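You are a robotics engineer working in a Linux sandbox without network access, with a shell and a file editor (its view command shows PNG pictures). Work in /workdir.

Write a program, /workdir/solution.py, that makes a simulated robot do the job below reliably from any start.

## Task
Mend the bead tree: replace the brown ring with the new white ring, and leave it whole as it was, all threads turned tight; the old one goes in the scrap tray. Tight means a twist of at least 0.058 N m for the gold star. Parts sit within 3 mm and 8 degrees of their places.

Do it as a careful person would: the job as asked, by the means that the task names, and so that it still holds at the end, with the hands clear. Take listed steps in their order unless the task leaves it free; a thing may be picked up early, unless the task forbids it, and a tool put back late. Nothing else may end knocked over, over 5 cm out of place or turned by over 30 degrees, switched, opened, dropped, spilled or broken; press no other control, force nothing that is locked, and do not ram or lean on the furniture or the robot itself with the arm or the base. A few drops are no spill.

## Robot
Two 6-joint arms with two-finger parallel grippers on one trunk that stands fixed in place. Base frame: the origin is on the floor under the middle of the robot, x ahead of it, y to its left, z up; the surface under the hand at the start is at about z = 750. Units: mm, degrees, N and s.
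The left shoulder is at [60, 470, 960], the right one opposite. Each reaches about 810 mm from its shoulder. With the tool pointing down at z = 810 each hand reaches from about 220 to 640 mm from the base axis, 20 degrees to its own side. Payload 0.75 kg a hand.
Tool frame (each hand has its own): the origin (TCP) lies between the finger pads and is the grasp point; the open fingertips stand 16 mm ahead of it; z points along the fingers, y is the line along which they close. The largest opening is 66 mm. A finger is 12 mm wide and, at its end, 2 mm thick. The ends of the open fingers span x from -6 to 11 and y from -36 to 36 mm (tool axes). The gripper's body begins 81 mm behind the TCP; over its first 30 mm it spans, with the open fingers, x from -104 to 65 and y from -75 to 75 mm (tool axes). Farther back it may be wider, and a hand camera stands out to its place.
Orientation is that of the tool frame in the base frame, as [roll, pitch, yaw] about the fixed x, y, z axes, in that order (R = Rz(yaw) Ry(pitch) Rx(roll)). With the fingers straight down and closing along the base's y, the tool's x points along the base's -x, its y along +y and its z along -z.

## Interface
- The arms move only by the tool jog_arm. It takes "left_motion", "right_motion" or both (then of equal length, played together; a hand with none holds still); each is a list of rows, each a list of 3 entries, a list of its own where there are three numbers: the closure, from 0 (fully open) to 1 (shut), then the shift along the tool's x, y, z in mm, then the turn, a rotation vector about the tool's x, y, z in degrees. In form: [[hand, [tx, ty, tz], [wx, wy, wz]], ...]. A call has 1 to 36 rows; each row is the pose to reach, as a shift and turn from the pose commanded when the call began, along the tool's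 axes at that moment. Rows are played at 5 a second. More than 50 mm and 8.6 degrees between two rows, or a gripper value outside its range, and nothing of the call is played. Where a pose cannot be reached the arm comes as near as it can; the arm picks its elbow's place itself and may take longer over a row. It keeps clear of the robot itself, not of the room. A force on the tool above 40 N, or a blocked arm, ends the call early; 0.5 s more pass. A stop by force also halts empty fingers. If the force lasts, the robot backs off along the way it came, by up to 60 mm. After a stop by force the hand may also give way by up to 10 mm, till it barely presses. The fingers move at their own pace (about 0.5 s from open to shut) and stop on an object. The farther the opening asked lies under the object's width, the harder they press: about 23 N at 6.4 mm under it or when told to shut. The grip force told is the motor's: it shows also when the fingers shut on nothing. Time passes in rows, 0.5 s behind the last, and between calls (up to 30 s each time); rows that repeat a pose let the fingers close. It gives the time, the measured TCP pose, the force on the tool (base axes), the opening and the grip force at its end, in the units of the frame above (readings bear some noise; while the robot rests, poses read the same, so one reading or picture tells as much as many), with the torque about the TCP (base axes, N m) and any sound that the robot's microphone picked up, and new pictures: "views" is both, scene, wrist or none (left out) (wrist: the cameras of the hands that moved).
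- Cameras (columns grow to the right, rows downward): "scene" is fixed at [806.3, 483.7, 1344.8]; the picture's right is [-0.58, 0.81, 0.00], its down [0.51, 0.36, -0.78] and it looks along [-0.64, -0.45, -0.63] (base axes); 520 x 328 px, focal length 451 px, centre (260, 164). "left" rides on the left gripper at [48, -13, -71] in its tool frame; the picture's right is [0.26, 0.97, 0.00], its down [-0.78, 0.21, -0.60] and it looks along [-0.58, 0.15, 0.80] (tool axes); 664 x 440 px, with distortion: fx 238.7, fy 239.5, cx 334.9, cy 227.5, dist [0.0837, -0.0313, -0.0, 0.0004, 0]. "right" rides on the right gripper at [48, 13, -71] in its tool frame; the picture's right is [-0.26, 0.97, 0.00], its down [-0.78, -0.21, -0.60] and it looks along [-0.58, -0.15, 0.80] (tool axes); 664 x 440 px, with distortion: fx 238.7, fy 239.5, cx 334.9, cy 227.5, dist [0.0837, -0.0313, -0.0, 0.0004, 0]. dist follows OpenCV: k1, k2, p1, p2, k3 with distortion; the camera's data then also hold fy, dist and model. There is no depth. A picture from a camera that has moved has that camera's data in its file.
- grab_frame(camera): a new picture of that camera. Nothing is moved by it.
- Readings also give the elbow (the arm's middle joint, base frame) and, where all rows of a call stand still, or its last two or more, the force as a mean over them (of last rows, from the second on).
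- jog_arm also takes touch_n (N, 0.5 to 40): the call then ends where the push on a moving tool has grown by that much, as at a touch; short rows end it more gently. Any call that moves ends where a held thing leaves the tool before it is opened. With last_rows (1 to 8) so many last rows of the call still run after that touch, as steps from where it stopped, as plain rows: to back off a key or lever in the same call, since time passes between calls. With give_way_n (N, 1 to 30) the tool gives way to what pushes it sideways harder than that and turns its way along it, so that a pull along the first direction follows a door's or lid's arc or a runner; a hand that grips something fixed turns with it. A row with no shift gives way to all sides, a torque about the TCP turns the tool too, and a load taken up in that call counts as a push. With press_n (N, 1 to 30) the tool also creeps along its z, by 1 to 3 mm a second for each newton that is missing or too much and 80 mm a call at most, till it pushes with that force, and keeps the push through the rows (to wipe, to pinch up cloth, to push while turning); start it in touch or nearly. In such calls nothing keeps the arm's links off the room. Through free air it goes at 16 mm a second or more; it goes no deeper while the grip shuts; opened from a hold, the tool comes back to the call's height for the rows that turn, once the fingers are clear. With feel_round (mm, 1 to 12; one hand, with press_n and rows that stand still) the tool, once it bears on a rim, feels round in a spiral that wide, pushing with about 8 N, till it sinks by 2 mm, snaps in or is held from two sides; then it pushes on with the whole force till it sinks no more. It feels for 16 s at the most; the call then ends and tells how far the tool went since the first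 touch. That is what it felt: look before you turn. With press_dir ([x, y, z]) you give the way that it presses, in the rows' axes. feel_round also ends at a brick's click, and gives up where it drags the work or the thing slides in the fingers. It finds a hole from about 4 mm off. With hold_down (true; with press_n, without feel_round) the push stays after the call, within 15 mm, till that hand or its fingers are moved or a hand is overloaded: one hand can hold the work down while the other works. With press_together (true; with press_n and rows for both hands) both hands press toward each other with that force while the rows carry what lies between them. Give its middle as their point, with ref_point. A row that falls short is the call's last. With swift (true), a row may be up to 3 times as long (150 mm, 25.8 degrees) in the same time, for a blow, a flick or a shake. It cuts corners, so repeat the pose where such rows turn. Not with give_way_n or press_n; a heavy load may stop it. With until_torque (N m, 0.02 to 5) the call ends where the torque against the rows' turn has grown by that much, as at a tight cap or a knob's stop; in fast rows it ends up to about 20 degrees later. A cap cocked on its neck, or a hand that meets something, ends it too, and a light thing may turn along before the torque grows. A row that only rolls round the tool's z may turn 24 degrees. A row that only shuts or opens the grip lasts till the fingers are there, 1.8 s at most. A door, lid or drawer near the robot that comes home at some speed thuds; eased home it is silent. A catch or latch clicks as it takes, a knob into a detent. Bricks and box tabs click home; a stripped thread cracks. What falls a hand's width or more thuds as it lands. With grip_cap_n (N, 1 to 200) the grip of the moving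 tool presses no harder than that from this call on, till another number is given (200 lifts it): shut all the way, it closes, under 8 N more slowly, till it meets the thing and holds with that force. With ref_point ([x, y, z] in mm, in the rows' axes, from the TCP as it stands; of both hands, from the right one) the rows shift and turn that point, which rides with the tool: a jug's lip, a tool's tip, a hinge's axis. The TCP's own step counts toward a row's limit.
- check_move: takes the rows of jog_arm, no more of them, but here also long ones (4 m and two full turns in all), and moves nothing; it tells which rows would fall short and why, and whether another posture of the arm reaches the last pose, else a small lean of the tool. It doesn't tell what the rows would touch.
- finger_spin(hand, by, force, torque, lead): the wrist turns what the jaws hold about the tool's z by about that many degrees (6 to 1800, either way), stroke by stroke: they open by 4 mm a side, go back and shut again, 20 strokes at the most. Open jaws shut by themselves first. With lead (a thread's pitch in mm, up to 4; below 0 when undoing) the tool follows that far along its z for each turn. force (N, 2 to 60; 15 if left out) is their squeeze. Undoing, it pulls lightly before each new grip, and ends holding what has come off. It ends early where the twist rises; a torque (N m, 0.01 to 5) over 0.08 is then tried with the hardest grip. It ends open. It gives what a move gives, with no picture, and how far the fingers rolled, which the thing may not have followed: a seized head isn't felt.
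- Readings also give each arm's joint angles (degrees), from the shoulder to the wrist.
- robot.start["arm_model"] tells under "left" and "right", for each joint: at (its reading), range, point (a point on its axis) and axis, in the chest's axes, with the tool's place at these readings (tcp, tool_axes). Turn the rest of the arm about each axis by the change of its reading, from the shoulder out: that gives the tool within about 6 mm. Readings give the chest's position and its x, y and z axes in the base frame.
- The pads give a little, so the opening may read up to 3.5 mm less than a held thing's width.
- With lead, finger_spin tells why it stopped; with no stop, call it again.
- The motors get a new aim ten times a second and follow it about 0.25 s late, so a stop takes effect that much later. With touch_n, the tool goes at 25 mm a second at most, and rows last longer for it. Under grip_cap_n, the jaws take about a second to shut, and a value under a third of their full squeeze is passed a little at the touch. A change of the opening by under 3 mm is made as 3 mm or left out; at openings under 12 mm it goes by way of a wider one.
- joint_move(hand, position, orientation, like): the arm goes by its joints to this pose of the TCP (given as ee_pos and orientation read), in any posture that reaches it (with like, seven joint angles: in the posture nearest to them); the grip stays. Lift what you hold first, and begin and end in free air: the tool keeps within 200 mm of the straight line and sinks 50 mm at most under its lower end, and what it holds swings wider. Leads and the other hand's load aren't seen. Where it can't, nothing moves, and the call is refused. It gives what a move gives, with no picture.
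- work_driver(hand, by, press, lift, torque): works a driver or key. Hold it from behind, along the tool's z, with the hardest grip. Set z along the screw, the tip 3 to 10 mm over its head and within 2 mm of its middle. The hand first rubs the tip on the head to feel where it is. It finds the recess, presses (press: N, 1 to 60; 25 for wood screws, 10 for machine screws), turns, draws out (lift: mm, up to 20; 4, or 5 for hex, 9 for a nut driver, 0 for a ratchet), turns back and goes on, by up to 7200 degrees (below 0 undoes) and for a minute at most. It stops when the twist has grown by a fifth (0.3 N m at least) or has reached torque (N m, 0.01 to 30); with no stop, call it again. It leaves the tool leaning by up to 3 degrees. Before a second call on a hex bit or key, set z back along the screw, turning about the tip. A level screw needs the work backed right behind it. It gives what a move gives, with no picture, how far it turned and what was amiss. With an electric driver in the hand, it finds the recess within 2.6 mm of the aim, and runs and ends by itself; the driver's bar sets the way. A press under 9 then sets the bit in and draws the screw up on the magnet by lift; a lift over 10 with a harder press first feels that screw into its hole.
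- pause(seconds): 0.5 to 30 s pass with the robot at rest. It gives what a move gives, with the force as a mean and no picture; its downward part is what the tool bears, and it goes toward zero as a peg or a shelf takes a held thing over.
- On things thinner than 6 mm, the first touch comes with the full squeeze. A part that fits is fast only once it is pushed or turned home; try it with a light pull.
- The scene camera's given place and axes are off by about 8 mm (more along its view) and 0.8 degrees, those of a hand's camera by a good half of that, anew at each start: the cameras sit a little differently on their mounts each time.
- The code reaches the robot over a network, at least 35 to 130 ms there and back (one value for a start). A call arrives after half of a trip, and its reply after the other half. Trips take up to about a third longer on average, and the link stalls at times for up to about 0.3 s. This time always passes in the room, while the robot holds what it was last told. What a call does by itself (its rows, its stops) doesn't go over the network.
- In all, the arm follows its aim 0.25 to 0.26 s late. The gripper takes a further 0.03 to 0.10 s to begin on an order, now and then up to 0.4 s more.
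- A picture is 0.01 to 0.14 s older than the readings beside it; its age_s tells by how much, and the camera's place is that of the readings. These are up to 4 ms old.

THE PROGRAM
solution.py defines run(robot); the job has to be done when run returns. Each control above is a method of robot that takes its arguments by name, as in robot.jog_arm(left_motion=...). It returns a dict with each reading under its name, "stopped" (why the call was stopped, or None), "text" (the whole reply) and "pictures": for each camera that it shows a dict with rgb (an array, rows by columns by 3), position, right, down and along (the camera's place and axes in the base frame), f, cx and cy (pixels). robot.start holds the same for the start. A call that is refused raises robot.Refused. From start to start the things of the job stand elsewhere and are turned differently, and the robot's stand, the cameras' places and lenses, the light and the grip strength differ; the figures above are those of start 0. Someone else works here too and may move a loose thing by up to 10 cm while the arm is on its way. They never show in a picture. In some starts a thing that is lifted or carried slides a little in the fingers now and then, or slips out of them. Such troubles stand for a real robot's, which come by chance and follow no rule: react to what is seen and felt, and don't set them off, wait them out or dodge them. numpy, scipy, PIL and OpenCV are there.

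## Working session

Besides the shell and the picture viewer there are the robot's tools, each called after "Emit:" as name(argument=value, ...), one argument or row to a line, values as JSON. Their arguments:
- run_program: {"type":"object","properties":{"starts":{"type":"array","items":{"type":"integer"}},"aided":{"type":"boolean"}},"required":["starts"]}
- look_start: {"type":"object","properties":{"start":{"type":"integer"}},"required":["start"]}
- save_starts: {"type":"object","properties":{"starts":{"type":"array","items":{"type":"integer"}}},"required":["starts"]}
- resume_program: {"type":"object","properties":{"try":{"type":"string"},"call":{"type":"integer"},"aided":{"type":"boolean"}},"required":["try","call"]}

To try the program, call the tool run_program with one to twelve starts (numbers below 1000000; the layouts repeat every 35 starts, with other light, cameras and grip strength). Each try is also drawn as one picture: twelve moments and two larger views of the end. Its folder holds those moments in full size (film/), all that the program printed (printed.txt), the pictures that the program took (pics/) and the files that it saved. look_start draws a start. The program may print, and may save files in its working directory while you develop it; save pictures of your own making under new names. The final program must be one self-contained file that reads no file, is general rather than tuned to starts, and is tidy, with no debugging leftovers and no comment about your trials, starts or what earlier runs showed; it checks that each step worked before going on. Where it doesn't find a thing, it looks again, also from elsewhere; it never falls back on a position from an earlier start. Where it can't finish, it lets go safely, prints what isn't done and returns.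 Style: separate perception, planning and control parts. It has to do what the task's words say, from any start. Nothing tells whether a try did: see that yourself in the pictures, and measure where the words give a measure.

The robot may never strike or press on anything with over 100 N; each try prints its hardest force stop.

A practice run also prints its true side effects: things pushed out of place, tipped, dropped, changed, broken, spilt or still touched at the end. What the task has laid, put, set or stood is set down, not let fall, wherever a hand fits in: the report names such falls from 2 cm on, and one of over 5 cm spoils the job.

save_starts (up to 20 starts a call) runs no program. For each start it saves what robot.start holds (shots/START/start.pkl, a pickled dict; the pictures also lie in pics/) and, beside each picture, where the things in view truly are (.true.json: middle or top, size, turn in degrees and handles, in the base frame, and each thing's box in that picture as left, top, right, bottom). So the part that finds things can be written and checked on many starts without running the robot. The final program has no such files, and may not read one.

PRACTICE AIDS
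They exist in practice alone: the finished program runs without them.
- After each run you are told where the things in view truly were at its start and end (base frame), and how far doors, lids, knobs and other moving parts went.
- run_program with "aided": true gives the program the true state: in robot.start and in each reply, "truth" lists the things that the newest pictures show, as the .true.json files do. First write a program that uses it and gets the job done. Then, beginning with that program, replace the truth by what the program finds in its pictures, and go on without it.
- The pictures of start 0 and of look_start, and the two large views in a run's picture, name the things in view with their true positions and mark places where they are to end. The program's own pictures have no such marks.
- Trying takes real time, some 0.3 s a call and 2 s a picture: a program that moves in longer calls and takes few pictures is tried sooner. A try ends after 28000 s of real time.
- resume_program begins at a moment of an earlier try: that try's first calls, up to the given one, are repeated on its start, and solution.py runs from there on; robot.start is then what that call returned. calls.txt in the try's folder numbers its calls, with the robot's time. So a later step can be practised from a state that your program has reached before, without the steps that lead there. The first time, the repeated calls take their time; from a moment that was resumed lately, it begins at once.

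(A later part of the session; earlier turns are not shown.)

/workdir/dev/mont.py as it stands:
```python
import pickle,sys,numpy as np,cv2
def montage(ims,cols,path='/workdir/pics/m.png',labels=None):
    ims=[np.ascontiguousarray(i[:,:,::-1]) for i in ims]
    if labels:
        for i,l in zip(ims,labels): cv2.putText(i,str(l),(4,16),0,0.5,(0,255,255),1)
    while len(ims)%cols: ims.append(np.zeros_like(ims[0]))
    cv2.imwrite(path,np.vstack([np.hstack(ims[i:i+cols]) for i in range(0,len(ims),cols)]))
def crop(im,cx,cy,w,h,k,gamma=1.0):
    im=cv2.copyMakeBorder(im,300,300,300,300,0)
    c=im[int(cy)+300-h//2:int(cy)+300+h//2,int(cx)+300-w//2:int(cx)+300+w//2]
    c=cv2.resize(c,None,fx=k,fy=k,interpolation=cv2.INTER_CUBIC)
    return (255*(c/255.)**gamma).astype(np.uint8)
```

Emit:
run_program(
  starts=[1],
  aided=true,
)

```text
start 1: the program ran to its end; ended at 72 s after 58 calls; force stops 0; side effects: none; picture: runs/006_start1/film.png
truly, at the start (base frame, mm): large green bead ring middle [390.0, 70.0, 788.0], turned -90.0 degrees; white ring middle [250.0, 236.0, 754.0], turned 118.0 degrees; red bead ring middle [390.0, 70.0, 806.0], turned -90.0 degrees; blue bead ring middle [390.0, 70.0, 815.0], turned -90.0 degrees; small green bead ring middle [390.0, 70.0, 824.0], turned -90.0 degrees; gold star middle [390.0, 70.0, 845.0], turned -90.0 degrees; brown ring middle [390.0, 70.0, 797.0], turned -90.0 degrees; scrap tray top [310.0, -80.0, 754.0], turned -90.0 degrees; tare key middle [494.0, 309.0, 768.0], slid to -0.0 (shut 0.0, open 2.0); scrap tray middle [310.0, -80.0, 760.0], turned -90.0 degrees; black marble plinth middle [390.0, 70.0, 793.0], turned -90.0 degrees; steel weighing cup middle [560.0, 225.0, 770.0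], turned -90.0 degrees; bead sorting dish middle [520.0, 120.0, 763.0], turned -90.0 degrees; gram scale middle [548.0, 350.0, 761.0], turned -90.0 degrees; bead spoon middle [485.0, -20.0, 757.0], turned -85.0 degrees; big-eye needle middle [634.0, -67.0, 860.0], turned -120.0 degrees
truly, at the end (base frame, mm): large green bead ring middle [390.0, 70.0, 788.0], turned -90.0 degrees; white ring middle [250.0, 236.0, 754.0], turned 118.0 degrees; red bead ring middle [390.0, 70.0, 806.0], turned -90.0 degrees; blue bead ring middle [390.0, 70.0, 815.0], turned -90.0 degrees; small green bead ring middle [390.0, 70.0, 824.0], turned -90.0 degrees; gold star middle [390.0, 70.0, 845.0], turned -90.0 degrees; brown ring middle [390.0, 70.0, 797.0], turned -90.0 degrees; scrap tray top [310.0, -80.0, 754.0], turned -90.0 degrees; black marble plinth middle [390.0, 70.0, 793.0], turned -90.0 degrees; bead sorting dish middle [520.0, 120.0, 763.0], turned -90.0 degrees; tare key middle [494.0, 309.0, 768.0], slid to -0.0 (shut 0.0, open 2.0); steel weighing cup middle [560.0, 225.0, 770.0], turned -90.0 degrees; bead spoon middle [485.0, -20.0, 757.0], turned -85.0 degrees; scrap tray middle [310.0, -80.0, 760.0], turned -90.0 degrees; gram scale middle [548.0, 350.0, 761.0], turned -90.0 degrees; short darning needle middle [666.0, -15.0, 817.0], turned -120.0 degrees
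truly, parts that move: tare key slides from 0 (shut) to 2 (open) mm: -0 at the start, -0 to -0 on the way, -0 at the end
46.9]
down rad 2.8 tan 0.8 z -0.9 [46.9, 25.6, 0.0, 95.8, -0.3, 58.0, 46.9]
down rad 3.1 tan 0.8 z -2.5 [46.9, 25.7, 0.0, 95.8, -0.3, 57.8, 46.9]
down rad 3.0 tan 0.7 z -3.2 [46.9, 25.8, 0.0, 95.9, -0.3, 57.7, 46.9]
down rad 3.2 tan 0.7 z -3.7 [46.9, 25.9, 0.0, 95.9, -0.3, 57.6, 46.9]
down rad 3.1 tan 0.9 z -4.3 [46.9, 25.9, 0.0, 95.9, -0.3, 57.6, 46.9]
down rad 3.2 tan 0.8 z -6.1 [46.9, 26.1, 0.0, 96.0, -0.3, 57.3, 46.9]
down rad 3.1 tan 0.7 z -6.4 [46.9, 26.2, 0.0, 96.0, -0.3, 57.2, 46.9]
tan rad 3.0 tan 0.7 z -6.6 [46.9, 26.2, 0.0, 96.0, -0.3, 57.2, 46.9]
tan rad 3.0 tan 0.9 z -7.5 [46.9, 26.3, 0.0, 96.0, -0.3, 57.2, 46.9]
tan rad 2.9 tan 0.9 z -8.0 [46.9, 26.3, 0.0, 96.0, -0.3, 57.2, 46.9]
tan rad 2.9 tan 0.9 z -8.0 [46.9, 26.4, 0.0, 96.0, -0.3, 57.2, 46.9]
tan rad 3.1 tan 0.9 z -8.1 [46.9, 26.4, 0.0, 96.0, -0.3, 57.1, 46.9]
tan rad 2.9 tan 1.0 z -8.5 [46.9, 26.4, 0.0, 96.1, -0.3, 57.0, 46.9]
tan rad 2.8 tan 0.9 z -8.7 [46.9, 26.4, 0.0, 96.1, -0.3, 57.0, 46.8]
tan rad 2.8 tan 1.9 z -9.0 [46.7, 26.4, 0.0, 96.1, -0.3, 57.0, 46.7]
tan rad 2.7 tan 2.1 z -9.1 [46.7, 26.4, 0.0, 96.2, -0.3, 57.0, 46.7]
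tan rad 2.6 tan 2.2 z -9.2 [46.7, 26.4, 0.0, 96.2, -0.3, 57.0, 46.6]
tan rad 2.5 tan 2.8 z -9.2 [46.6, 26.4, 0.0, 96.2, -0.3, 57.0, 46.5]
tan rad 2.3 tan 3.3 z -9.3 [46.6, 26.4, 0.0, 96.2, -0.3, 57.0, 46.5]
tan rad 2.3 tan 3.3 z -9.3 [46.5, 26.4, 0.0, 96.2, -0.3, 57.0, 46.5]
tan rad 2.2 tan 3.4 z -9.2 [46.5, 26.4, 0.0, 96.2, -0.3, 57.0, 46.4]
tan rad 2.1 tan 3.9 z -9.2 [46.5, 26.5, 0.0, 96.2, -0.3, 57.0, 46.4]
tan rad 2.3 tan 4.6 z -9.5 [46.4, 26.5, 0.0, 96.2, -0.3, 57.0, 46.3]
tan rad 2.3 tan 4.6 z -9.5 [46.4, 26.5, 0.0, 96.2, -0.3, 57.0, 46.3]
tan rad 2.2 tan 5.3 z -9.6 [46.3, 26.5, 0.0, 96.2, -0.3, 57.0, 46.2]
tan rad 2.1 tan 6.0 z -9.6 [46.2, 26.5, 0.0, 96.2, -0.3, 57.0, 46.2]
tan rad 2.2 tan 7.1 z -9.8 [46.0, 26.5, 0.0, 96.2, -0.3, 57.0, 46.0]
tan off 0.0 rad 2.3 tan 6.6 z -10.0 [46.1, 26.5, 0.0, 96.2, -0.3, 56.9, 46.2]
tan off 0.0 rad 2.1 tan 6.4 z -10.2 [46.1, 26.5, 0.0, 96.2, -0.3, 56.9, 46.2]
tan off 0.0 rad 1.5 tan 6.7 z -10.2 [46.1, 26.5, 0.0, 96.2, -0.3, 57.1, 46.1]
tan off 0.3 rad 1.7 tan 7.6 z -10.3 [46.0, 26.5, 0.0, 96.2, -0.3, 57.0, 46.0]
tan off 0.6 rad 1.6 tan 7.7 z -10.4 [46.0, 26.6, 0.0, 96.2, -0.3, 57.0, 46.0]
tan off 0.9 rad 1.5 tan 7.8 z -10.5 [46.0, 26.6, 0.0, 96.2, -0.3, 57.0, 46.0]
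tan off 1.2 rad 1.5 tan 7.1 z -10.6 [46.1, 26.6, 0.0, 96.2, -0.3, 57.0, 46.1]
tan off 0.6 rad 1.4 tan 7.5 z -10.7 [46.0, 26.6, 0.0, 96.2, -0.3, 57.0, 46.1]
```

```bash
cd /workdir; cat $(ls -d runs/*/ | tail -1)printed.txt
```

```text
n2 off 0.0 rad 1.9 tan 1.2 z 5.0 [46.8, 24.9, 0.0, 95.7, -0.3, 58.9, 46.9]
n2 off 0.0 rad 3.2 tan 1.1 z 6.1 [46.8, 25.0, 0.0, 95.3, -0.3, 59.2, 46.9]
n2 off 0.0 rad 1.8 tan 1.0 z 6.0 [46.8, 24.7, 0.0, 95.6, -0.3, 59.0, 46.9]
n2 off 0.3 rad 2.0 tan 0.9 z 5.7 [46.8, 24.8, 0.0, 95.6, -0.3, 59.0, 46.9]
n2 off 0.6 rad 2.5 tan 0.6 z 5.0 [46.9, 25.0, 0.0, 95.5, -0.3, 59.0, 46.9]
n2 off 0.9 rad 2.8 tan 0.7 z 5.1 [46.9, 25.0, 0.0, 95.4, -0.3, 59.0, 46.9]
n2 off 1.2 rad 3.8 tan 1.0 z 5.6 [46.9, 25.1, 0.0, 95.2, -0.3, 59.2, 46.9]
n2 off 0.6 rad 4.1 tan 1.0 z 5.4 [46.9, 25.1, 0.0, 95.1, -0.3, 59.2, 46.9]
n6 off 0.0 rad 3.2 tan 1.0 z 4.8 [46.9, 25.0, 0.0, 95.4, -0.3, 59.0, 46.9]
n6 off 0.0 rad 1.6 tan 0.7 z 4.0 [46.9, 25.0, 0.0, 95.7, -0.3, 58.8, 46.9]
n6 off 0.0 rad 2.7 tan 0.6 z 5.3 [46.9, 24.9, 0.0, 95.5, -0.3, 59.0, 46.9]
n6 off 0.3 rad 3.1 tan 0.7 z 4.5 [46.9, 25.1, 0.0, 95.4, -0.3, 58.9, 46.9]
n6 off 0.6 rad 3.2 tan 0.7 z 4.5 [46.9, 25.1, 0.0, 95.4, -0.3, 58.9, 46.9]
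n6 off 0.9 rad 3.2 tan 0.7 z 4.4 [46.9, 25.1, 0.0, 95.3, -0.3, 59.0, 46.9]
n6 off 1.2 rad 3.9 tan 0.8 z 5.0 [46.9, 25.2, 0.0, 95.2, -0.3, 59.1, 46.9]
n6 off 0.6 rad 2.9 tan 0.9 z 5.4 [46.9, 25.0, 0.0, 95.4, -0.3, 59.0, 46.9]
down rad 3.0 tan 0.7 z 3.9 [46.9, 25.1, 0.0, 95.5, -0.3, 58.8, 46.9]
down rad 3.2 tan 0.8 z 2.5 [46.9, 25.3, 0.0, 95.5, -0.3, 58.5, 46.9]
down rad 3.2 tan 0.8 z 2.3 [46.9, 25.3, 0.0, 95.6, -0.3, 58.5, 46.9]
down rad 3.4 tan 0.7 z 0.9 [46.9, 25.4, 0.0, 95.6, -0.3, 58.3, 46.9]
down rad 2.6 tan 0.9 z 0.0 [46.9, 25.5, 0.0, 95.8, -0.3, 58.2, 46.9]
down rad 2.8 tan 0.8 z -0.9 [46.9, 25.6, 0.0, 95.8, -0.3, 58.0, 46.9]
down rad 3.1 tan 0.8 z -2.5 [46.9, 25.7, 0.0, 95.8, -0.3, 57.8, 46.9]
down rad 3.0 tan 0.7 z -3.2 [46.9, 25.8, 0.0, 95.9, -0.3, 57.7, 46.9]
down rad 3.2 tan 0.7 z -3.7 [46.9, 25.9, 0.0, 95.9, -0.3, 57.6, 46.9]
down rad 3.1 tan 0.9 z -4.3 [46.9, 25.9, 0.0, 95.9, -0.3, 57.6, 46.9]
down rad 3.2 tan 0.8 z -6.1 [46.9, 26.1, 0.0, 96.0, -0.3, 57.3, 46.9]
down rad 3.1 tan 0.7 z -6.4 [46.9, 26.2, 0.0, 96.0, -0.3, 57.2, 46.9]
tan rad 3.0 tan 0.7 z -6.6 [46.9, 26.2, 0.0, 96.0, -0.3, 57.2, 46.9]
tan rad 3.0 tan 0.9 z -7.5 [46.9, 26.3, 0.0, 96.0, -0.3, 57.2, 46.9]
tan rad 2.9 tan 0.9 z -8.0 [46.9, 26.3, 0.0, 96.0, -0.3, 57.2, 46.9]
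tan rad 2.9 tan 0.9 z -8.0 [46.9, 26.4, 0.0, 96.0, -0.3, 57.2, 46.9]
tan rad 3.1 tan 0.9 z -8.1 [46.9, 26.4, 0.0, 96.0, -0.3, 57.1, 46.9]
tan rad 2.9 tan 1.0 z -8.5 [46.9, 26.4, 0.0, 96.1, -0.3, 57.0, 46.9]
tan rad 2.8 tan 0.9 z -8.7 [46.9, 26.4, 0.0, 96.1, -0.3, 57.0, 46.8]
tan rad 2.8 tan 1.9 z -9.0 [46.7, 26.4, 0.0, 96.1, -0.3, 57.0, 46.7]
tan rad 2.7 tan 2.1 z -9.1 [46.7, 26.4, 0.0, 96.2, -0.3, 57.0, 46.7]
tan rad 2.6 tan 2.2 z -9.2 [46.7, 26.4, 0.0, 96.2, -0.3, 57.0, 46.6]
tan rad 2.5 tan 2.8 z -9.2 [46.6, 26.4, 0.0, 96.2, -0.3, 57.0, 46.5]
tan rad 2.3 tan 3.3 z -9.3 [46.6, 26.4, 0.0, 96.2, -0.3, 57.0, 46.5]
tan rad 2.3 tan 3.3 z -9.3 [46.5, 26.4, 0.0, 96.2, -0.3, 57.0, 46.5]
tan rad 2.2 tan 3.4 z -9.2 [46.5, 26.4, 0.0, 96.2, -0.3, 57.0, 46.4]
tan rad 2.1 tan 3.9 z -9.2 [46.5, 26.5, 0.0, 96.2, -0.3, 57.0, 46.4]
tan rad 2.3 tan 4.6 z -9.5 [46.4, 26.5, 0.0, 96.2, -0.3, 57.0, 46.3]
tan rad 2.3 tan 4.6 z -9.5 [46.4, 26.5, 0.0, 96.2, -0.3, 57.0, 46.3]
tan rad 2.2 tan 5.3 z -9.6 [46.3, 26.5, 0.0, 96.2, -0.3, 57.0, 46.2]
tan rad 2.1 tan 6.0 z -9.6 [46.2, 26.5, 0.0, 96.2, -0.3, 57.0, 46.2]
tan rad 2.2 tan 7.1 z -9.8 [46.0, 26.5, 0.0, 96.2, -0.3, 57.0, 46.0]
tan off 0.0 rad 2.3 tan 6.6 z -10.0 [46.1, 26.5, 0.0, 96.2, -0.3, 56.9, 46.2]
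tan off 0.0 rad 2.1 tan 6.4 z -10.2 [46.1, 26.5, 0.0, 96.2, -0.3, 56.9, 46.2]
tan off 0.0 rad 1.5 tan 6.7 z -10.2 [46.1, 26.5, 0.0, 96.2, -0.3, 57.1, 46.1]
tan off 0.3 rad 1.7 tan 7.6 z -10.3 [46.0, 26.5, 0.0, 96.2, -0.3, 57.0, 46.0]
tan off 0.6 rad 1.6 tan 7.7 z -10.4 [46.0, 26.6, 0.0, 96.2, -0.3, 57.0, 46.0]
tan off 0.9 rad 1.5 tan 7.8 z -10.5 [46.0, 26.6, 0.0, 96.2, -0.3, 57.0, 46.0]
tan off 1.2 rad 1.5 tan 7.1 z -10.6 [46.1, 26.6, 0.0, 96.2, -0.3, 57.0, 46.1]
tan off 0.6 rad 1.4 tan 7.5 z -10.7 [46.0, 26.6, 0.0, 96.2, -0.3, 57.0, 46.1]
```

```bash
cd /workdir; python3 -c "
import pickle
L=pickle.load(open('runs/005_start11/log.pkl','rb'))
for i in (0,1,2,71): 
    r=L[i]['rep']; print(L[i]['cmd'][0],r['left_ee_pos'],r['left_orientation'],r['left_joint angles'],r['stopped'],[k for k in r if not k.startswith(('left_','right_','chest'))]); 
print(L[0]['rep']['text'][-600:])
"; head -5 runs/005_start11/calls.txt | cut -c1-300
```

```text
[540. 120. 920.] [520.2, 122.7, 919.4] [178.6, -1.8, 179.9] [37.0, 62.8, 0.0, 12.8, 0.0, 106.7, 36.9] None ['stopped', 'text', 'time_s', 'left hand out of reach, approached as far as the arm can', "left joints allow a turn about the tool's z of", 'truth']
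[540. 120. 900.] [520.4, 122.5, 899.1] [178.9, -1.4, 179.9] [37.0, 57.0, 0.0, 28.1, 0.0, 96.6, 36.9] None ['stopped', 'text', 'time_s', "left joints allow a turn about the tool's z of", 'truth']
[531.431436   126.24334417 897.50268231] [510.6, 130.2, 890.3] [178.4, -2.1, 179.9] [37.0, 52.3, 0.0, 38.9, 0.0, 91.5, 36.9] None ['stopped', 'text', 'time_s', "left joints allow a turn about the tool's z of", 'truth']
[540. 120. 920.] [517.9, 121.5, 921.9] [178.9, -2.0, 179.4] [37.2, 61.3, 0.0, 15.3, 0.3, 105.7, 36.6] None ['stopped', 'text', 'time_s', "left joints allow a turn about the tool's z of", 'truth']
5.0, 293.1, 1043.9]
left hand out of reach, approached as far as the arm can: row 12 (row 12: the arm is stretched; short by 19.0 mm and 0.0 degrees)
right_ee_pos: [342.2, -82.6, 996.9]
right_orientation: [-179.0, -0.7, -179.6]
right_ft_force: [3.0, 3.5, 1.4]
right_wrist_torque: [-0.08, 0.1, 0.02]
right_width: 65.9
right_grip_force: 0.1
right_joint angles: [53.9, 25.8, 0.0, 65.7, 0.0, 89.8, 53.5]
right_elbow: [168.0, -321.1, 1204.0]
left joints allow a turn about the tool's z of: [210.0, -130.0]
chest position: [-0.1, -0.2, 960.0]
chest axes: [[1.0, 0.0, 0.0], [0.0, 1.0, 0.0], [0.0, 0.0, 1.0]]
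1 3.2 s jog_arm
2 4.0 s jog_arm
3 4.8 s jog_arm
4 5.6 s jog_arm
5 6.4 s jog_arm
```

```bash
mkdir -p /workdir/src; cd /workdir; cat > src/a_head.py <<'E'
"""Mend the bead tree: swap its brown ring for the new white one.

Units are mm and degrees.  A pose is a 4x4 matrix.  The file has four parts:
models of the things, perception, control of a hand, and the plan of the job.
"""
from dataclasses import dataclass, field

import cv2
import numpy as np
from scipy.optimize import least_squares
from scipy.spatial import ConvexHull
from scipy.spatial.transform import Rotation

# ---------------------------------------------------------------------------
# Geometry
# ---------------------------------------------------------------------------

UP = np.array([0.0, 0.0, 1.0])


def pose(rot=None, at=(0, 0, 0)):
    out = np.eye(4)
    out[:3, 3] = at
    if rot is not None:
        out[:3, :3] = rot
    return out


def shift(x=0.0, y=0.0, z=0.0):
    return pose(at=(x, y, z))


def turn(vector):
    """Rotation matrix of a rotation vector in degrees."""
    return Rotation.from_rotvec(np.array(vector, float), degrees=True).as_matrix()


def turn_of(rot):
    """Rotation vector in degrees of a rotation matrix."""
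    return Rotation.from_matrix(rot[:3, :3]).as_rotvec(degrees=True)


def spin(degrees):
    return pose(turn([0, 0, degrees]))


def inverse(frame):
    return pose(frame[:3, :3].T, -frame[:3, :3].T @ frame[:3, 3])


def apply(frame, points):
    return np.asarray(points, float) @ frame[:3, :3].T + frame[:3, 3]


def unit(vectors):
    vectors = np.asarray(vectors, float)
    return vectors / np.maximum(np.linalg.norm(vectors, axis=-1, keepdims=True), 1e-9)


def angle_between(a, b):
    return float(np.degrees(np.arccos(np.clip(unit(a) @ unit(b), -1, 1))))


def aligning(a, b):
    """The least rotation that takes direction a to direction b."""
    return turn(unit(np.cross(a, b)) * angle_between(a, b))


def circle(radius, count, z=0.0):
    a = np.arange(count) * 2 * np.pi / count
    return np.c_[radius * np.cos(a), radius * np.sin(a), np.full(count, z)]


def wrap(degrees, period=360.0):
    return (degrees + period / 2) % period - period / 2


E
cat > src/b_models.py <<'E'
# ---------------------------------------------------------------------------
# Models of the things
# ---------------------------------------------------------------------------

GREY, GREEN, RED, BLUE, GOLD, BROWN = range(6)
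COLOURS = np.array([[100, 100, 100], [25, 100, 55], [150, 35, 45], [45, 75, 160],
                    [170, 140, 50], [95, 78, 58]], np.float32)
TINTS = COLOURS - COLOURS.mean(axis=1, keepdims=True)


class Hull:
    """A convex solid of one colour, given by its corners."""

    def __init__(self, corners, colour):
        hull = ConvexHull(corners)
        self.colour = colour
        self.middle = np.mean(corners, axis=0)
        self.radius = np.linalg.norm(corners - self.middle, axis=1).max()
        _, first, face = np.unique(hull.equations.round(4) + 0.0, axis=0,
                                   return_index=True, return_inverse=True)
        self.planes = hull.equations[first]
        face = face.ravel()
        ends, sides = [], []
        for i, (triangle, neighbours) in enumerate(zip(hull.simplices, hull.neighbors)):
            for k, j in enumerate(neighbours):
                if i < j and face[i] != face[j]:
                    ends.append(corners[np.delete(triangle, k)])
                    sides.append((face[i], face[j]))
        self.edges, self.edge_faces = np.array(ends), np.array(sides)


def cylinder(radius, low, high, colour, sides=32):
    radius /= np.cos(np.pi / sides) ** (2 / 3)
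    return Hull(np.vstack([circle(radius, sides, low), circle(radius, sides, high)]), colour)


@dataclass(eq=False)
class Shape:
    """A rigid thing made of equal balls and convex solids."""
    name: str
    hulls: list
    balls: np.ndarray = field(default_factory=lambda: np.zeros((0, 3)))
    ball_radius: float = 0.0
    ball_colour: int = GREY
    width: float = 0.0          # what the jaws close on
    period: float = 360.0       # it looks the same after this turn about its axis


RING_HEIGHT = 9.0
BEAD_RADIUS = 4.2
HOLE_RADIUS = 2.9


def bead_ring(name, beads, bead_circle, disc, colour):
    """A ring about its middle: beads round a gold disc whose wall and hole look dark."""
    top = RING_HEIGHT / 2
    hulls = [cylinder(disc, top - 0.1, top, GOLD), cylinder(disc - 0.1, -top, top - 0.1, GREY, 16),
             cylinder(HOLE_RADIUS, top - 0.1, top + 0.02, GREY, 16)]
    return Shape(name, hulls, circle(bead_circle, beads), BEAD_RADIUS, colour,
                 2 * bead_circle + 7, 360 / beads)


BASE_RING = bead_ring("large green ring", 17, 24.93, 21.0, GREEN)
BROWN_RING = bead_ring("brown ring", 14, 20.93, 17.0, BROWN)
WHITE_RING = bead_ring("white ring", 14, 20.93, 17.0, GREY)
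RED_RING = bead_ring("red ring", 11, 16.93, 13.0, RED)
BLUE_RING = bead_ring("blue ring", 8, 12.9, 9.0, BLUE)
TOP_RING = bead_ring("small green ring", 5, 9.16, 5.2, GREEN)


def gold_star(hub=7.0, hub_top=7.0, middle=18.5, outer=15.0, inner=7.0, half=3.0):
    """The star about the middle of its foot; the plate stands in the x-z plane."""
    def point(radius, degrees):
        return [radius * np.sin(np.radians(degrees)), middle + radius * np.cos(np.radians(degrees))]

    hulls = [cylinder(hub, 0.0, hub_top, GOLD)]
    for a in range(0, 360, 72):
        kite = [point(-1.0, a), point(inner, a - 36), point(outer, a), point(inner, a + 36)]
        hulls.append(Hull(np.array([[x, y, z] for x, z in kite for y in (-half, half)]), GOLD))
    return Shape("gold star", hulls, width=2 * half, period=180.0)


STAR = gold_star()

# The end of the finger on the +y side, in the tool frame, with the jaws shut.
TIP_Z = 17.0
TIP_X = 4.0
FINGER_END = np.array([[5.05, 0, 0.07], [-5.0, 0, -0.07], [4.9, 1.84, 0.07], [-5.0, 1.84, -0.07],
                       [8.8, 1.88, -19.9], [-11.95, 1.88, -20.15], [8.8, 10.5, -19.9],
                       [-11.95, 10.5, -20.15]]) + [TIP_X, 0, TIP_Z]


def finger(side, length):
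    tip, root = FINGER_END[:4], FINGER_END[4:]
    corners = np.vstack([tip, tip + (root - tip) * length / 20]) * [1, side, 1]
    return Shape("finger", [Hull(corners, GREY)])


FINGERS = {side: finger(side, 45.0) for side in (1, -1)}


E
cat > src/c_percep.py <<'E'
# ---------------------------------------------------------------------------
# Perception
# ---------------------------------------------------------------------------

def sample(image, pixels):
    pixels = np.asarray(pixels, np.float32)
    return cv2.remap(image, pixels[..., 0], pixels[..., 1], cv2.INTER_LINEAR,
                     borderMode=cv2.BORDER_REPLICATE)


class View:
    """A picture with the table balanced to one grey, its lens, and its camera's pose."""

    TABLE_GREY = 150.0

    def __init__(self, picture, camera=None, fingers=()):
        self.focal = np.array([picture["f"], picture.get("fy", picture["f"])])
        self.centre = np.array([picture["cx"], picture["cy"]])
        self.distortion = np.array(picture.get("dist", np.zeros(5)), float)
        if camera is None:
            axes = np.array([picture["right"], picture["down"], picture["along"]]).T
            camera = pose(Rotation.from_matrix(axes).as_matrix(), picture["position"])
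        self.camera = camera
        self.fingers = list(fingers)
        rgb = picture["rgb"].astype(np.float32)
        coarse = rgb[::4, ::4].reshape(-1, 3)
        light = coarse.min(axis=1)
        table = np.median(coarse[light > 0.75 * np.percentile(light, 90)], axis=0)
        self.rgb = rgb * (self.TABLE_GREY / table)
        self.grey = self.rgb.mean(axis=2)
        self.tint = cv2.GaussianBlur(self.rgb - self.grey[..., None], (0, 0), 0.6)
        self.size = np.array(self.grey.shape[::-1])

    @property
    def eye(self):
        return self.camera[:3, 3]

    def project(self, points):
        local = apply(inverse(self.camera), points)
        flat = local[..., :2] / np.maximum(local[..., 2:], 1e-3)
        r2 = np.minimum((flat ** 2).sum(axis=-1, keepdims=True), 2.6)
        k1, k2, p1, p2, k3 = self.distortion
        skew = 2 * flat * (flat @ [p2, p1])[..., None] + r2 * [p2, p1]
        return (flat * (1 + r2 * (k1 + r2 * (k2 + r2 * k3))) + skew) * self.focal + self.centre

    def rays(self, pixels):
        flat = cv2.undistortPoints(((pixels - self.centre) / self.focal).reshape(-1, 1, 2),
                                   np.eye(3), self.distortion).reshape(-1, 2)
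        return unit(np.c_[flat, np.ones(len(flat))]) @ self.camera[:3, :3].T

    def inside(self, pixels, margin=0):
        return ((pixels >= margin) & (pixels <= self.size - 1 - margin)).all(axis=-1)

    def on_level(self, pixels, height):
        """Where the rays of these pixels meet a level plane."""
        rays = self.rays(np.asarray(pixels, float))
        return self.eye + rays * ((height - self.eye[2]) / np.minimum(rays[:, 2:], -1e-3))

    def pixels_per_mm(self, point):
        return self.focal[0] / apply(inverse(self.camera), point)[2]


def cast(bodies, eye, rays):
    """Depth, colour and number of the first solid that each ray meets among (shape, pose)s."""
    depth = np.full(len(rays), np.inf)
    colour = np.full(len(rays), GREY)
    solid = np.full(len(rays), -1)

    def record(which, distance, number, hue):
        nearer = distance < depth[which]
        which = which[nearer]
        depth[which], colour[which] = distance[nearer], hue
        solid[which] = np.broadcast_to(number, nearer.shape)[nearer]

    for index, (shape, frame) in enumerate(bodies):
        origin, along = apply(inverse(frame), eye), rays @ frame[:3, :3]
        if len(shape.balls):
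            to_balls = shape.balls - origin
            reach = along @ to_balls.T
            chord = shape.ball_radius ** 2 - (to_balls ** 2).sum(axis=1) + reach ** 2
            hits = np.where(chord > 0, reach - np.sqrt(np.maximum(chord, 0)), np.inf)
            record(np.arange(len(rays)), hits.min(axis=1), 100 * index + hits.argmin(axis=1),
                   shape.ball_colour)
        for k, hull in enumerate(shape.hulls):
            to_hull = hull.middle - origin
            which = np.flatnonzero(to_hull @ to_hull - (along @ to_hull) ** 2 < hull.radius ** 2)
            slope = along[which] @ hull.planes[:, :3].T
            crossing = -(hull.planes[:, :3] @ origin + hull.planes[:, 3]) / (slope + 1e-12)
            enter = np.where(slope < 0, crossing, -np.inf).max(axis=1)
            leave = np.where(slope >= 0, crossing, np.inf).min(axis=1)
            record(which, np.where((enter < leave) & (enter > 0), enter, np.inf),
                   100 * index + 50 + k, hull.colour)
    return depth, colour, solid


def outline(shape, frame, eye, spacing=1.2):
    """Points on the outlines of a shape's solids, their outward directions and solid numbers."""
    origin = apply(inverse(frame), eye)
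    points, outward, solid = [], [], []
    if len(shape.balls):
        sight = unit(shape.balls - origin)
        across = unit(np.cross(sight, [0.6, 0.8, 0.01]))
        ring = circle(1.0, int(2 * np.pi * shape.ball_radius / spacing))
        out = ring[:, :1, None] * across + ring[:, 1:2, None] * np.cross(sight, across)
        points.append((shape.balls + out * shape.ball_radius).reshape(-1, 3))
        outward.append(out.reshape(-1, 3))
        solid.append(np.tile(np.arange(len(shape.balls)), len(ring)))
    for k, hull in enumerate(shape.hulls):
        facing = hull.planes[:, :3] @ origin + hull.planes[:, 3] > 0
        edges = hull.edges[facing[hull.edge_faces[:, 0]] != facing[hull.edge_faces[:, 1]]]
        span = edges[:, 1] - edges[:, 0]
        counts = (np.linalg.norm(span, axis=1) / spacing + 0.7).astype(int)
        if not counts.sum():
            continue
        which = np.repeat(np.arange(len(edges)), counts)
        part = np.concatenate([(np.arange(n) + 0.5) / n for n in counts if n])
        on_edge = edges[which, 0] + span[which] * part[:, None]
        out = unit(np.cross(span[which], on_edge - origin))
        points.append(on_edge)
        outward.append(out * np.sign(((on_edge - hull.middle) * out).sum(axis=1))[:, None])
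        solid.append(np.full(len(on_edge), 50 + k))
    return apply(frame, np.vstack(points)), np.vstack(outward) @ frame[:3, :3].T, np.concatenate(solid)


def image_normals(view, points, outward):
    """Pixels of outline points and the outline's unit normals there."""
    pixels = view.project(points)
    tangent = view.project(points + 0.05 * np.cross(outward, unit(points - view.eye))) - pixels
    normals = unit(tangent[:, ::-1] * [1, -1])
    sense = ((view.project(points + 0.05 * outward) - pixels) * normals).sum(axis=1)
    return pixels, normals * np.sign(sense)[:, None]


def falling_edges(profiles, steps):
    """Place and strength of the steepest fall in each row, sampled at half pixels."""
    fall = profiles[:, :-4] - profiles[:, 4:]
    steps = steps[2:-2]
    peak = np.clip((fall * (1 - 0.4 * (steps / steps[-1]) ** 2)).argmax(axis=1), 1, len(steps) - 2)
    before, at, after = (fall[np.arange(len(fall)), peak + k] for k in (-1, 0, 1))
    nudge = np.clip(0.5 * (before - after) / np.minimum(before - 2 * at + after, -1e-6), -1, 1)
    return steps[peak] + 0.5 * nudge, at


@dataclass
class Edges:
    """Visible outline points of some bodies and how far off each is seen in the picture."""
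    points: np.ndarray
    normals: np.ndarray
    body: np.ndarray
    offset: np.ndarray
    found: np.ndarray

    def match(self, body=None, within=0.8):
        """Share of the expected outline that the picture confirms."""
        chosen = np.ones(len(self.body), bool) if body is None else self.body == body
        return float((self.found & (abs(self.offset) < within))[chosen].sum() / max(chosen.sum(), 12))


def seek_edges(view, bodies, others, reach):
    """Look for the colour edges of bodies within reach pixels; others only hide or back them."""
    parts = [outline(shape, frame, view.eye) for shape, frame in bodies]
    points, outward = (np.vstack([part[k] for part in parts]) for k in (0, 1))
    solid = np.concatenate([100 * i + part[2] for i, part in enumerate(parts)])
    pixels, normals = image_normals(view, points, outward)
    scene = list(bodies) + list(others) + view.fingers
    _, front, first = cast(scene, view.eye, view.rays(pixels - 1.2 * normals))
    depth, back, _ = cast(scene, view.eye, view.rays(pixels + 1.2 * normals))
    contrast = TINTS[front] - TINTS[back]
    keep = ((first == solid) & (depth > np.linalg.norm(points - view.eye, axis=1) - 1.5)
            & (np.linalg.norm(contrast, axis=1) > 40) & view.inside(pixels, 4))
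    points, pixels, normals, contrast = points[keep], pixels[keep], normals[keep], contrast[keep]
    if not keep.any():
        return Edges(points, normals, solid[keep], np.zeros(0), np.zeros(0, bool))
    steps = np.arange(-reach - 1, reach + 1.01, 0.5)
    tints = sample(view.tint, pixels[:, None] + steps[:, None] * normals[:, None])
    profiles = (tints * contrast[:, None]).sum(axis=2) / (contrast ** 2).sum(axis=1)[:, None]
    offset, strength = falling_edges(profiles, steps)
    return Edges(points, normals, solid[keep] // 100, offset, strength > 0.12)


@dataclass
class Fit:
    """Pose of a group of parts, the parts as (shape, pose in the group), and the evidence."""
    frame: np.ndarray
    parts: list
    edges: Edges

    @property
    def at(self):
        return self.frame[:3, 3]

    @property
    def axis(self):
        return self.frame[:3, 2]

    @property
    def bodies(self):
        return [(shape, self.frame @ place) for shape, place in self.parts]

    @property
    def match(self):
        return self.edges.match()


def refine(view, frame, parts, others=(), spread=(8, 8, 8, 4, 4, 30), reaches=(4, 3, 2, 1.5, 1.5)):
    """Fit a group's pose, and each part's own spin, to the colour edges in a view.

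    spread is how far the pose may plausibly be from the given one, in the group's own axes.
    """
    start, parts, count = frame, list(parts), len(parts)
    stiffness = 1 / np.r_[spread, np.full(count, 10.0 if count > 1 else 1e-3)] ** 2
    spun = np.zeros(count)
    for reach in reaches:
        edges = seek_edges(view, [(shape, frame @ place) for shape, place in parts], others, reach)
        points, normals, body, offset = (a[edges.found] for a in (
            edges.points, edges.normals, edges.body, edges.offset))
        if len(points) < 8:
            break
        axes, pixels = frame[:3, :3].T, view.project(points)
        pull = np.stack([((view.project(points + 0.01 * a) - pixels) * normals).sum(axis=1)
                         for a in axes], axis=1) / 0.01
        twist = np.radians(np.cross(apply(inverse(frame), points), pull))
        jacobian = np.c_[pull, twist, twist[:, 2:] * (body[:, None] == np.arange(count))]
        moved = inverse(start) @ frame
        drift, step = np.r_[moved[:3, 3], turn_of(moved), spun], np.zeros(6 + count)
        for scale in (reach, reach / 2, reach / 3, reach / 4, reach / 4):
            weight = 4 / (1 + ((jacobian @ step - offset) / scale) ** 2)
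            step = np.linalg.solve(jacobian.T @ (jacobian * weight[:, None]) + np.diag(stiffness),
                                   jacobian.T @ (weight * offset) - stiffness * drift)
        frame = frame @ pose(turn(step[3:6]), step[:3])
        parts = [(shape, place @ spin(a)) for (shape, place), a in zip(parts, step[6:])]
        spun += step[6:]
    return Fit(frame, parts, seek_edges(view, [(s, frame @ p) for s, p in parts], others, 1.5))


def colour_maps(rgb):
    """How much each pixel is green, red, blue and gold (0 to 1), along a last axis."""
    hue, saturation, value = cv2.split(cv2.cvtColor(rgb / 255, cv2.COLOR_RGB2HSV))
    vivid = np.clip((saturation - 0.2) / 0.2, 0, 1) * np.clip((saturation * value - 0.04) / 0.06, 0, 1)
    return np.stack([vivid * np.clip((width - abs(wrap(hue - middle))) / 8, 0, 1)
                     for middle, width in ((143, 42), (354, 24), (224, 30), (47, 17))], axis=-1)


def slide(view, frame, parts, others=(), reach=15.0, depths=(0,)):
    """Shift a group by up to reach mm across the view to where its colours match best."""
    best, sight = (-np.inf, frame), unit(frame[:3, 3] - view.eye)
    maps = colour_maps(cv2.GaussianBlur(view.rgb, (0, 0), 0.8))
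    for depth in depths:
        trial = shift(*(depth * sight)) @ frame
        bodies = [(shape, trial @ place) for shape, place in parts]
        rim = view.project(np.vstack([outline(s, f, view.eye, 3.0)[0] for s, f in bodies]))
        low, high = np.floor(rim.min(axis=0)) - 5, np.ceil(rim.max(axis=0)) + 5
        if (high - low).max() > 400:
            continue
        grid = np.stack(np.meshgrid(np.arange(low[0], high[0]), np.arange(low[1], high[1])), axis=-1)
        _, colour, solid = cast(bodies + list(others) + view.fingers, view.eye, view.rays(grid))
        own = (solid >= 0) & (solid < 100 * len(bodies))
        template = np.where(colour[:, None] == [GREEN, RED, BLUE, GOLD], 1.0, -0.5)
        template *= np.where(own, colour != BROWN, solid < 0)[:, None]
        template = template.reshape(*grid.shape[:2], 4).astype(np.float32)
        margin = int(reach * view.pixels_per_mm(trial[:3, 3])) + 1
        window = np.stack(np.meshgrid(np.arange(low[0] - margin, high[0] + margin),
                                      np.arange(low[1] - margin, high[1] + margin)), axis=-1)
        seen = sample(maps, window) * view.inside(window)[..., None].astype(np.float32)
        scores = cv2.matchTemplate(seen, template, cv2.TM_CCORR) - 0.4 * (template > 0).sum()
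        row, column = np.unravel_index(scores.argmax(), scores.shape)
        if scores.max() > best[0]:
            middle = trial[:3, 3] + trial[:3, 2] * np.mean([place[2, 3] for _, place in parts])
            ray = view.rays(view.project(middle) + [column - margin, row - margin])[0]
            step = view.eye + ray * np.linalg.norm(middle - view.eye) - middle
            best = (scores.max(), shift(*step) @ trial)
    return best[1]


def best_spins(view, frame, parts, others=()):
    """Spin each part of a group about its axis to where its outline matches best."""
    def spun(share):
        return [(shape, place @ spin(share * shape.period)) for shape, place in parts]

    shares = np.arange(6) / 6
    scores = []
    for share in shares:
        edges = seek_edges(view, [(s, frame @ p) for s, p in spun(share)], others, 3)
        scores.append([edges.match(k, 1.0) + edges.match(k, 2.0) for k in range(len(parts))])
    return [spun(shares[best])[k] for k, best in enumerate(np.argmax(scores, axis=0))]


def nominal_mount(side):
    """The hand camera's pose in the tool frame, by design."""
    s = 1 if side == "left" else -1
    axes = np.array([[0.2555 * s, 0.9668, 0], [-0.7763, 0.2052 * s, -0.5962], [-0.5764, 0.1523 * s, 0.8029]])
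    return pose(Rotation.from_matrix(axes.T).as_matrix(), (48.0, -13.0 * s, -71.0))


def finger_bodies(tool, opening):
    return [(shape, tool @ shift(y=side * opening / 2)) for side, shape in FINGERS.items()]


def find_mount(pictures, side):
    """The camera's true pose in the tool frame from (picture, opening)s that show the fingertips.

    Returns it with the share of the fingers' outline that was confirmed.
    """
    nominal = nominal_mount(side)
    views = [View(picture, nominal) for picture, _ in pictures]

    def mount(x):
        return pose(turn(x[3:]) @ nominal[:3, :3], nominal[:3, 3] + x[:3])

    def tips(view, opening):
        parts = [outline(shape, frame, view.eye, 0.8) for shape, frame in finger_bodies(np.eye(4), opening)]
        points, outward = (np.vstack([part[k] for part in parts]) for k in (0, 1))
        return points[points[:, 2] > TIP_Z - 20], outward[points[:, 2] > TIP_Z - 20]

    grid = np.stack(np.meshgrid(*[np.arange(-15, 15.1, 1.5)] * 3), axis=-1).reshape(-1, 3)
    scores = np.zeros(len(grid))
    for view, (_, opening) in zip(views, pictures):
        points, outward = (a[::3] for a in tips(view, opening))
        _, normals = image_normals(view, points, outward)
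        pixels = view.project(points - grid[:, None])
        soft = np.minimum(cv2.GaussianBlur(view.grey, (0, 0), 1.5), 100)
        scores += (sample(soft, pixels + 3 * normals) - sample(soft, pixels - 3 * normals)).mean(axis=1)
    x = np.r_[grid[scores.argmax()], 0, 0, 0]
    for reach in (5, 3, 2):
        seen, expected = [], 0
        for view, (_, opening) in zip(views, pictures):
            view.camera = mount(x)
            points, outward = tips(view, opening)
            pixels, normals = image_normals(view, points, outward)
            steps = np.arange(-reach - 1, reach + 1.01, 0.5)
            offset, strength = falling_edges(
                -sample(view.grey, pixels[:, None] + steps[:, None] * normals[:, None]), steps)
            clear = strength > 12
            seen.append((points[clear], (pixels + offset[:, None] * normals)[clear], normals[clear]))
            expected += len(points)

        def misfit(x):
            for view in views:
                view.camera = mount(x)
            return np.concatenate([((view.project(points) - pixels) * normals).sum(axis=1)
                                   for view, (points, pixels, normals) in zip(views, seen)] + [x[3:]])

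        result = least_squares(misfit, x, loss="soft_l1", f_scale=0.3)
        x = result.x
    return mount(x), float((abs(result.fun) < 0.7).sum() / expected)


E
cat > dev/lib.py <<'E'
import glob, pickle, sys, time
for f in sorted(glob.glob('/workdir/src/[a-y]_*.py')): exec(compile(open(f).read(), f, 'exec'))
np.set_printoptions(precision=2, suppress=True, linewidth=160)
from mont import montage, crop
def toolpose(st, side): return pose(Rotation.from_euler('xyz', st[side+'_orientation'], degrees=True).as_matrix(), st[side+'_ee_pos'])
def draw(view, fits, size=120, k=4, centre=None, gamma=.75):
    c = np.round(view.project(fits[0].edges.points).mean(0) if centre is None else centre)
    im = crop(np.clip(view.rgb, 0, 255).astype(np.uint8), c[0], c[1], size, size, k, gamma)
    for f in fits:
        e = f.edges
        for u, o, ok in zip(view.project(e.points), e.offset, e.found):
            q = np.round((u - c + size // 2 + .5) * k - .5).astype(int)
            cv2.rectangle(im, (int(q[0]), int(q[1])), (int(q[0]) + 1, int(q[1]) + 1), (255, 255, 255) if ok and abs(o) < .8 else (255, 0, 255), -1)
    return im
E
cat > dev/t1.py <<'E'
from lib import *
L=pickle.load(open('/workdir/runs/004_start1/log.pkl','rb'))
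t=time.time(); M,q=find_mount([(l['pic'],l['state']['left_width']) for l in (L[1],L[3])],'left'); print(M[:3,3],turn_of(M[:3,:3]@nominal_mount('left')[:3,:3].T),q,time.time()-t)
ims=[]
def view(l):
    T=toolpose(l['state'],'left'); return View(l['pic'],T@M,finger_bodies(T,l['state']['left_width']))
for l in L[7:9]:
    v=view(l); t=time.time(); parts=[(WHITE_RING,np.eye(4))]
    f=slide(v,shift(250,236,754.5),parts,depths=(-8,0,8)); r=refine(v,f,parts); print(r.at,r.axis,r.match,time.time()-t); ims.append(draw(v,[r]))
for l in L[9:]:
    v=view(l); t=time.time()
    parts=[(s,shift(z=9*i)@spin(7)) for i,s in enumerate([BASE_RING,BROWN_RING,RED_RING,BLUE_RING,TOP_RING])]+[(STAR,shift(z=40.5))]
    f=slide(v,shift(390,70,788.5)@spin(-90),parts,depths=(-8,0,8)); parts=best_spins(v,f,parts); r=refine(v,f,parts)
    print(l['tag'],r.at,np.degrees(r.axis[:2]),round(r.match,2),[round(r.edges.match(k),2) for k in range(6)],round(time.time()-t,2)); ims.append(draw(v,[r]))
montage([ims[i] for i in (1,3,5,7,8,9)],3)
E
cd dev; python3 t1.py
```

```text
[ 47.96 -11.03 -70.23] [ 0.07 -0.66 -0.01] 1.0107142857142857 0.19893217086791992
[249.03 244.54 753.96] [ 0.03 -0.03  1.  ] 1.0 0.05578780174255371
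[250.23 243.52 754.14] [ 0.03 -0.03  1.  ] 1.0 0.05998992919921875
tree40_940 [387.15  79.36 783.63] [ 1.69 -1.63] 0.79 [0.81, 0.76, 0.81, 0.8, 0.7, 0.78] 0.25
tree0_910 [389.31  79.6  783.15] [ 1.43 -1.84] 0.68 [0.76, 0.63, 0.65, 0.66, 0.67, 0.68] 0.25
tree30_900 [388.75  78.43 784.16] [ 1.46 -1.77] 0.71 [0.77, 0.56, 0.71, 0.74, 0.71, 0.78] 0.27
tree0_890 [389.81  79.16 783.41] [ 1.32 -1.76] 0.67 [0.77, 0.52, 0.65, 0.66, 0.67, 0.7] 0.26
tree-30_890 [390.91  79.67 782.21] [ 1.55 -1.76] 0.64 [0.69, 0.46, 0.58, 0.7, 0.62, 0.71] 0.26
yaw45 [389.79  78.91 783.18] [ 1.28 -1.57] 0.69 [0.76, 0.63, 0.62, 0.74, 0.64, 0.7] 0.26
yaw90 [389.93  78.93 783.21] [ 1.11 -1.58] 0.72 [0.79, 0.57, 0.65, 0.74, 0.73, 0.83] 0.27
yaw-45 [390.03  78.81 783.64] [ 1.3  -1.93] 0.67 [0.78, 0.56, 0.64, 0.67, 0.71, 0.62] 0.25
yaw-90 [390.06  79.29 782.99] [ 1.27 -2.1 ] 0.69 [0.79, 0.6, 0.65, 0.7, 0.68, 0.66] 0.25
```

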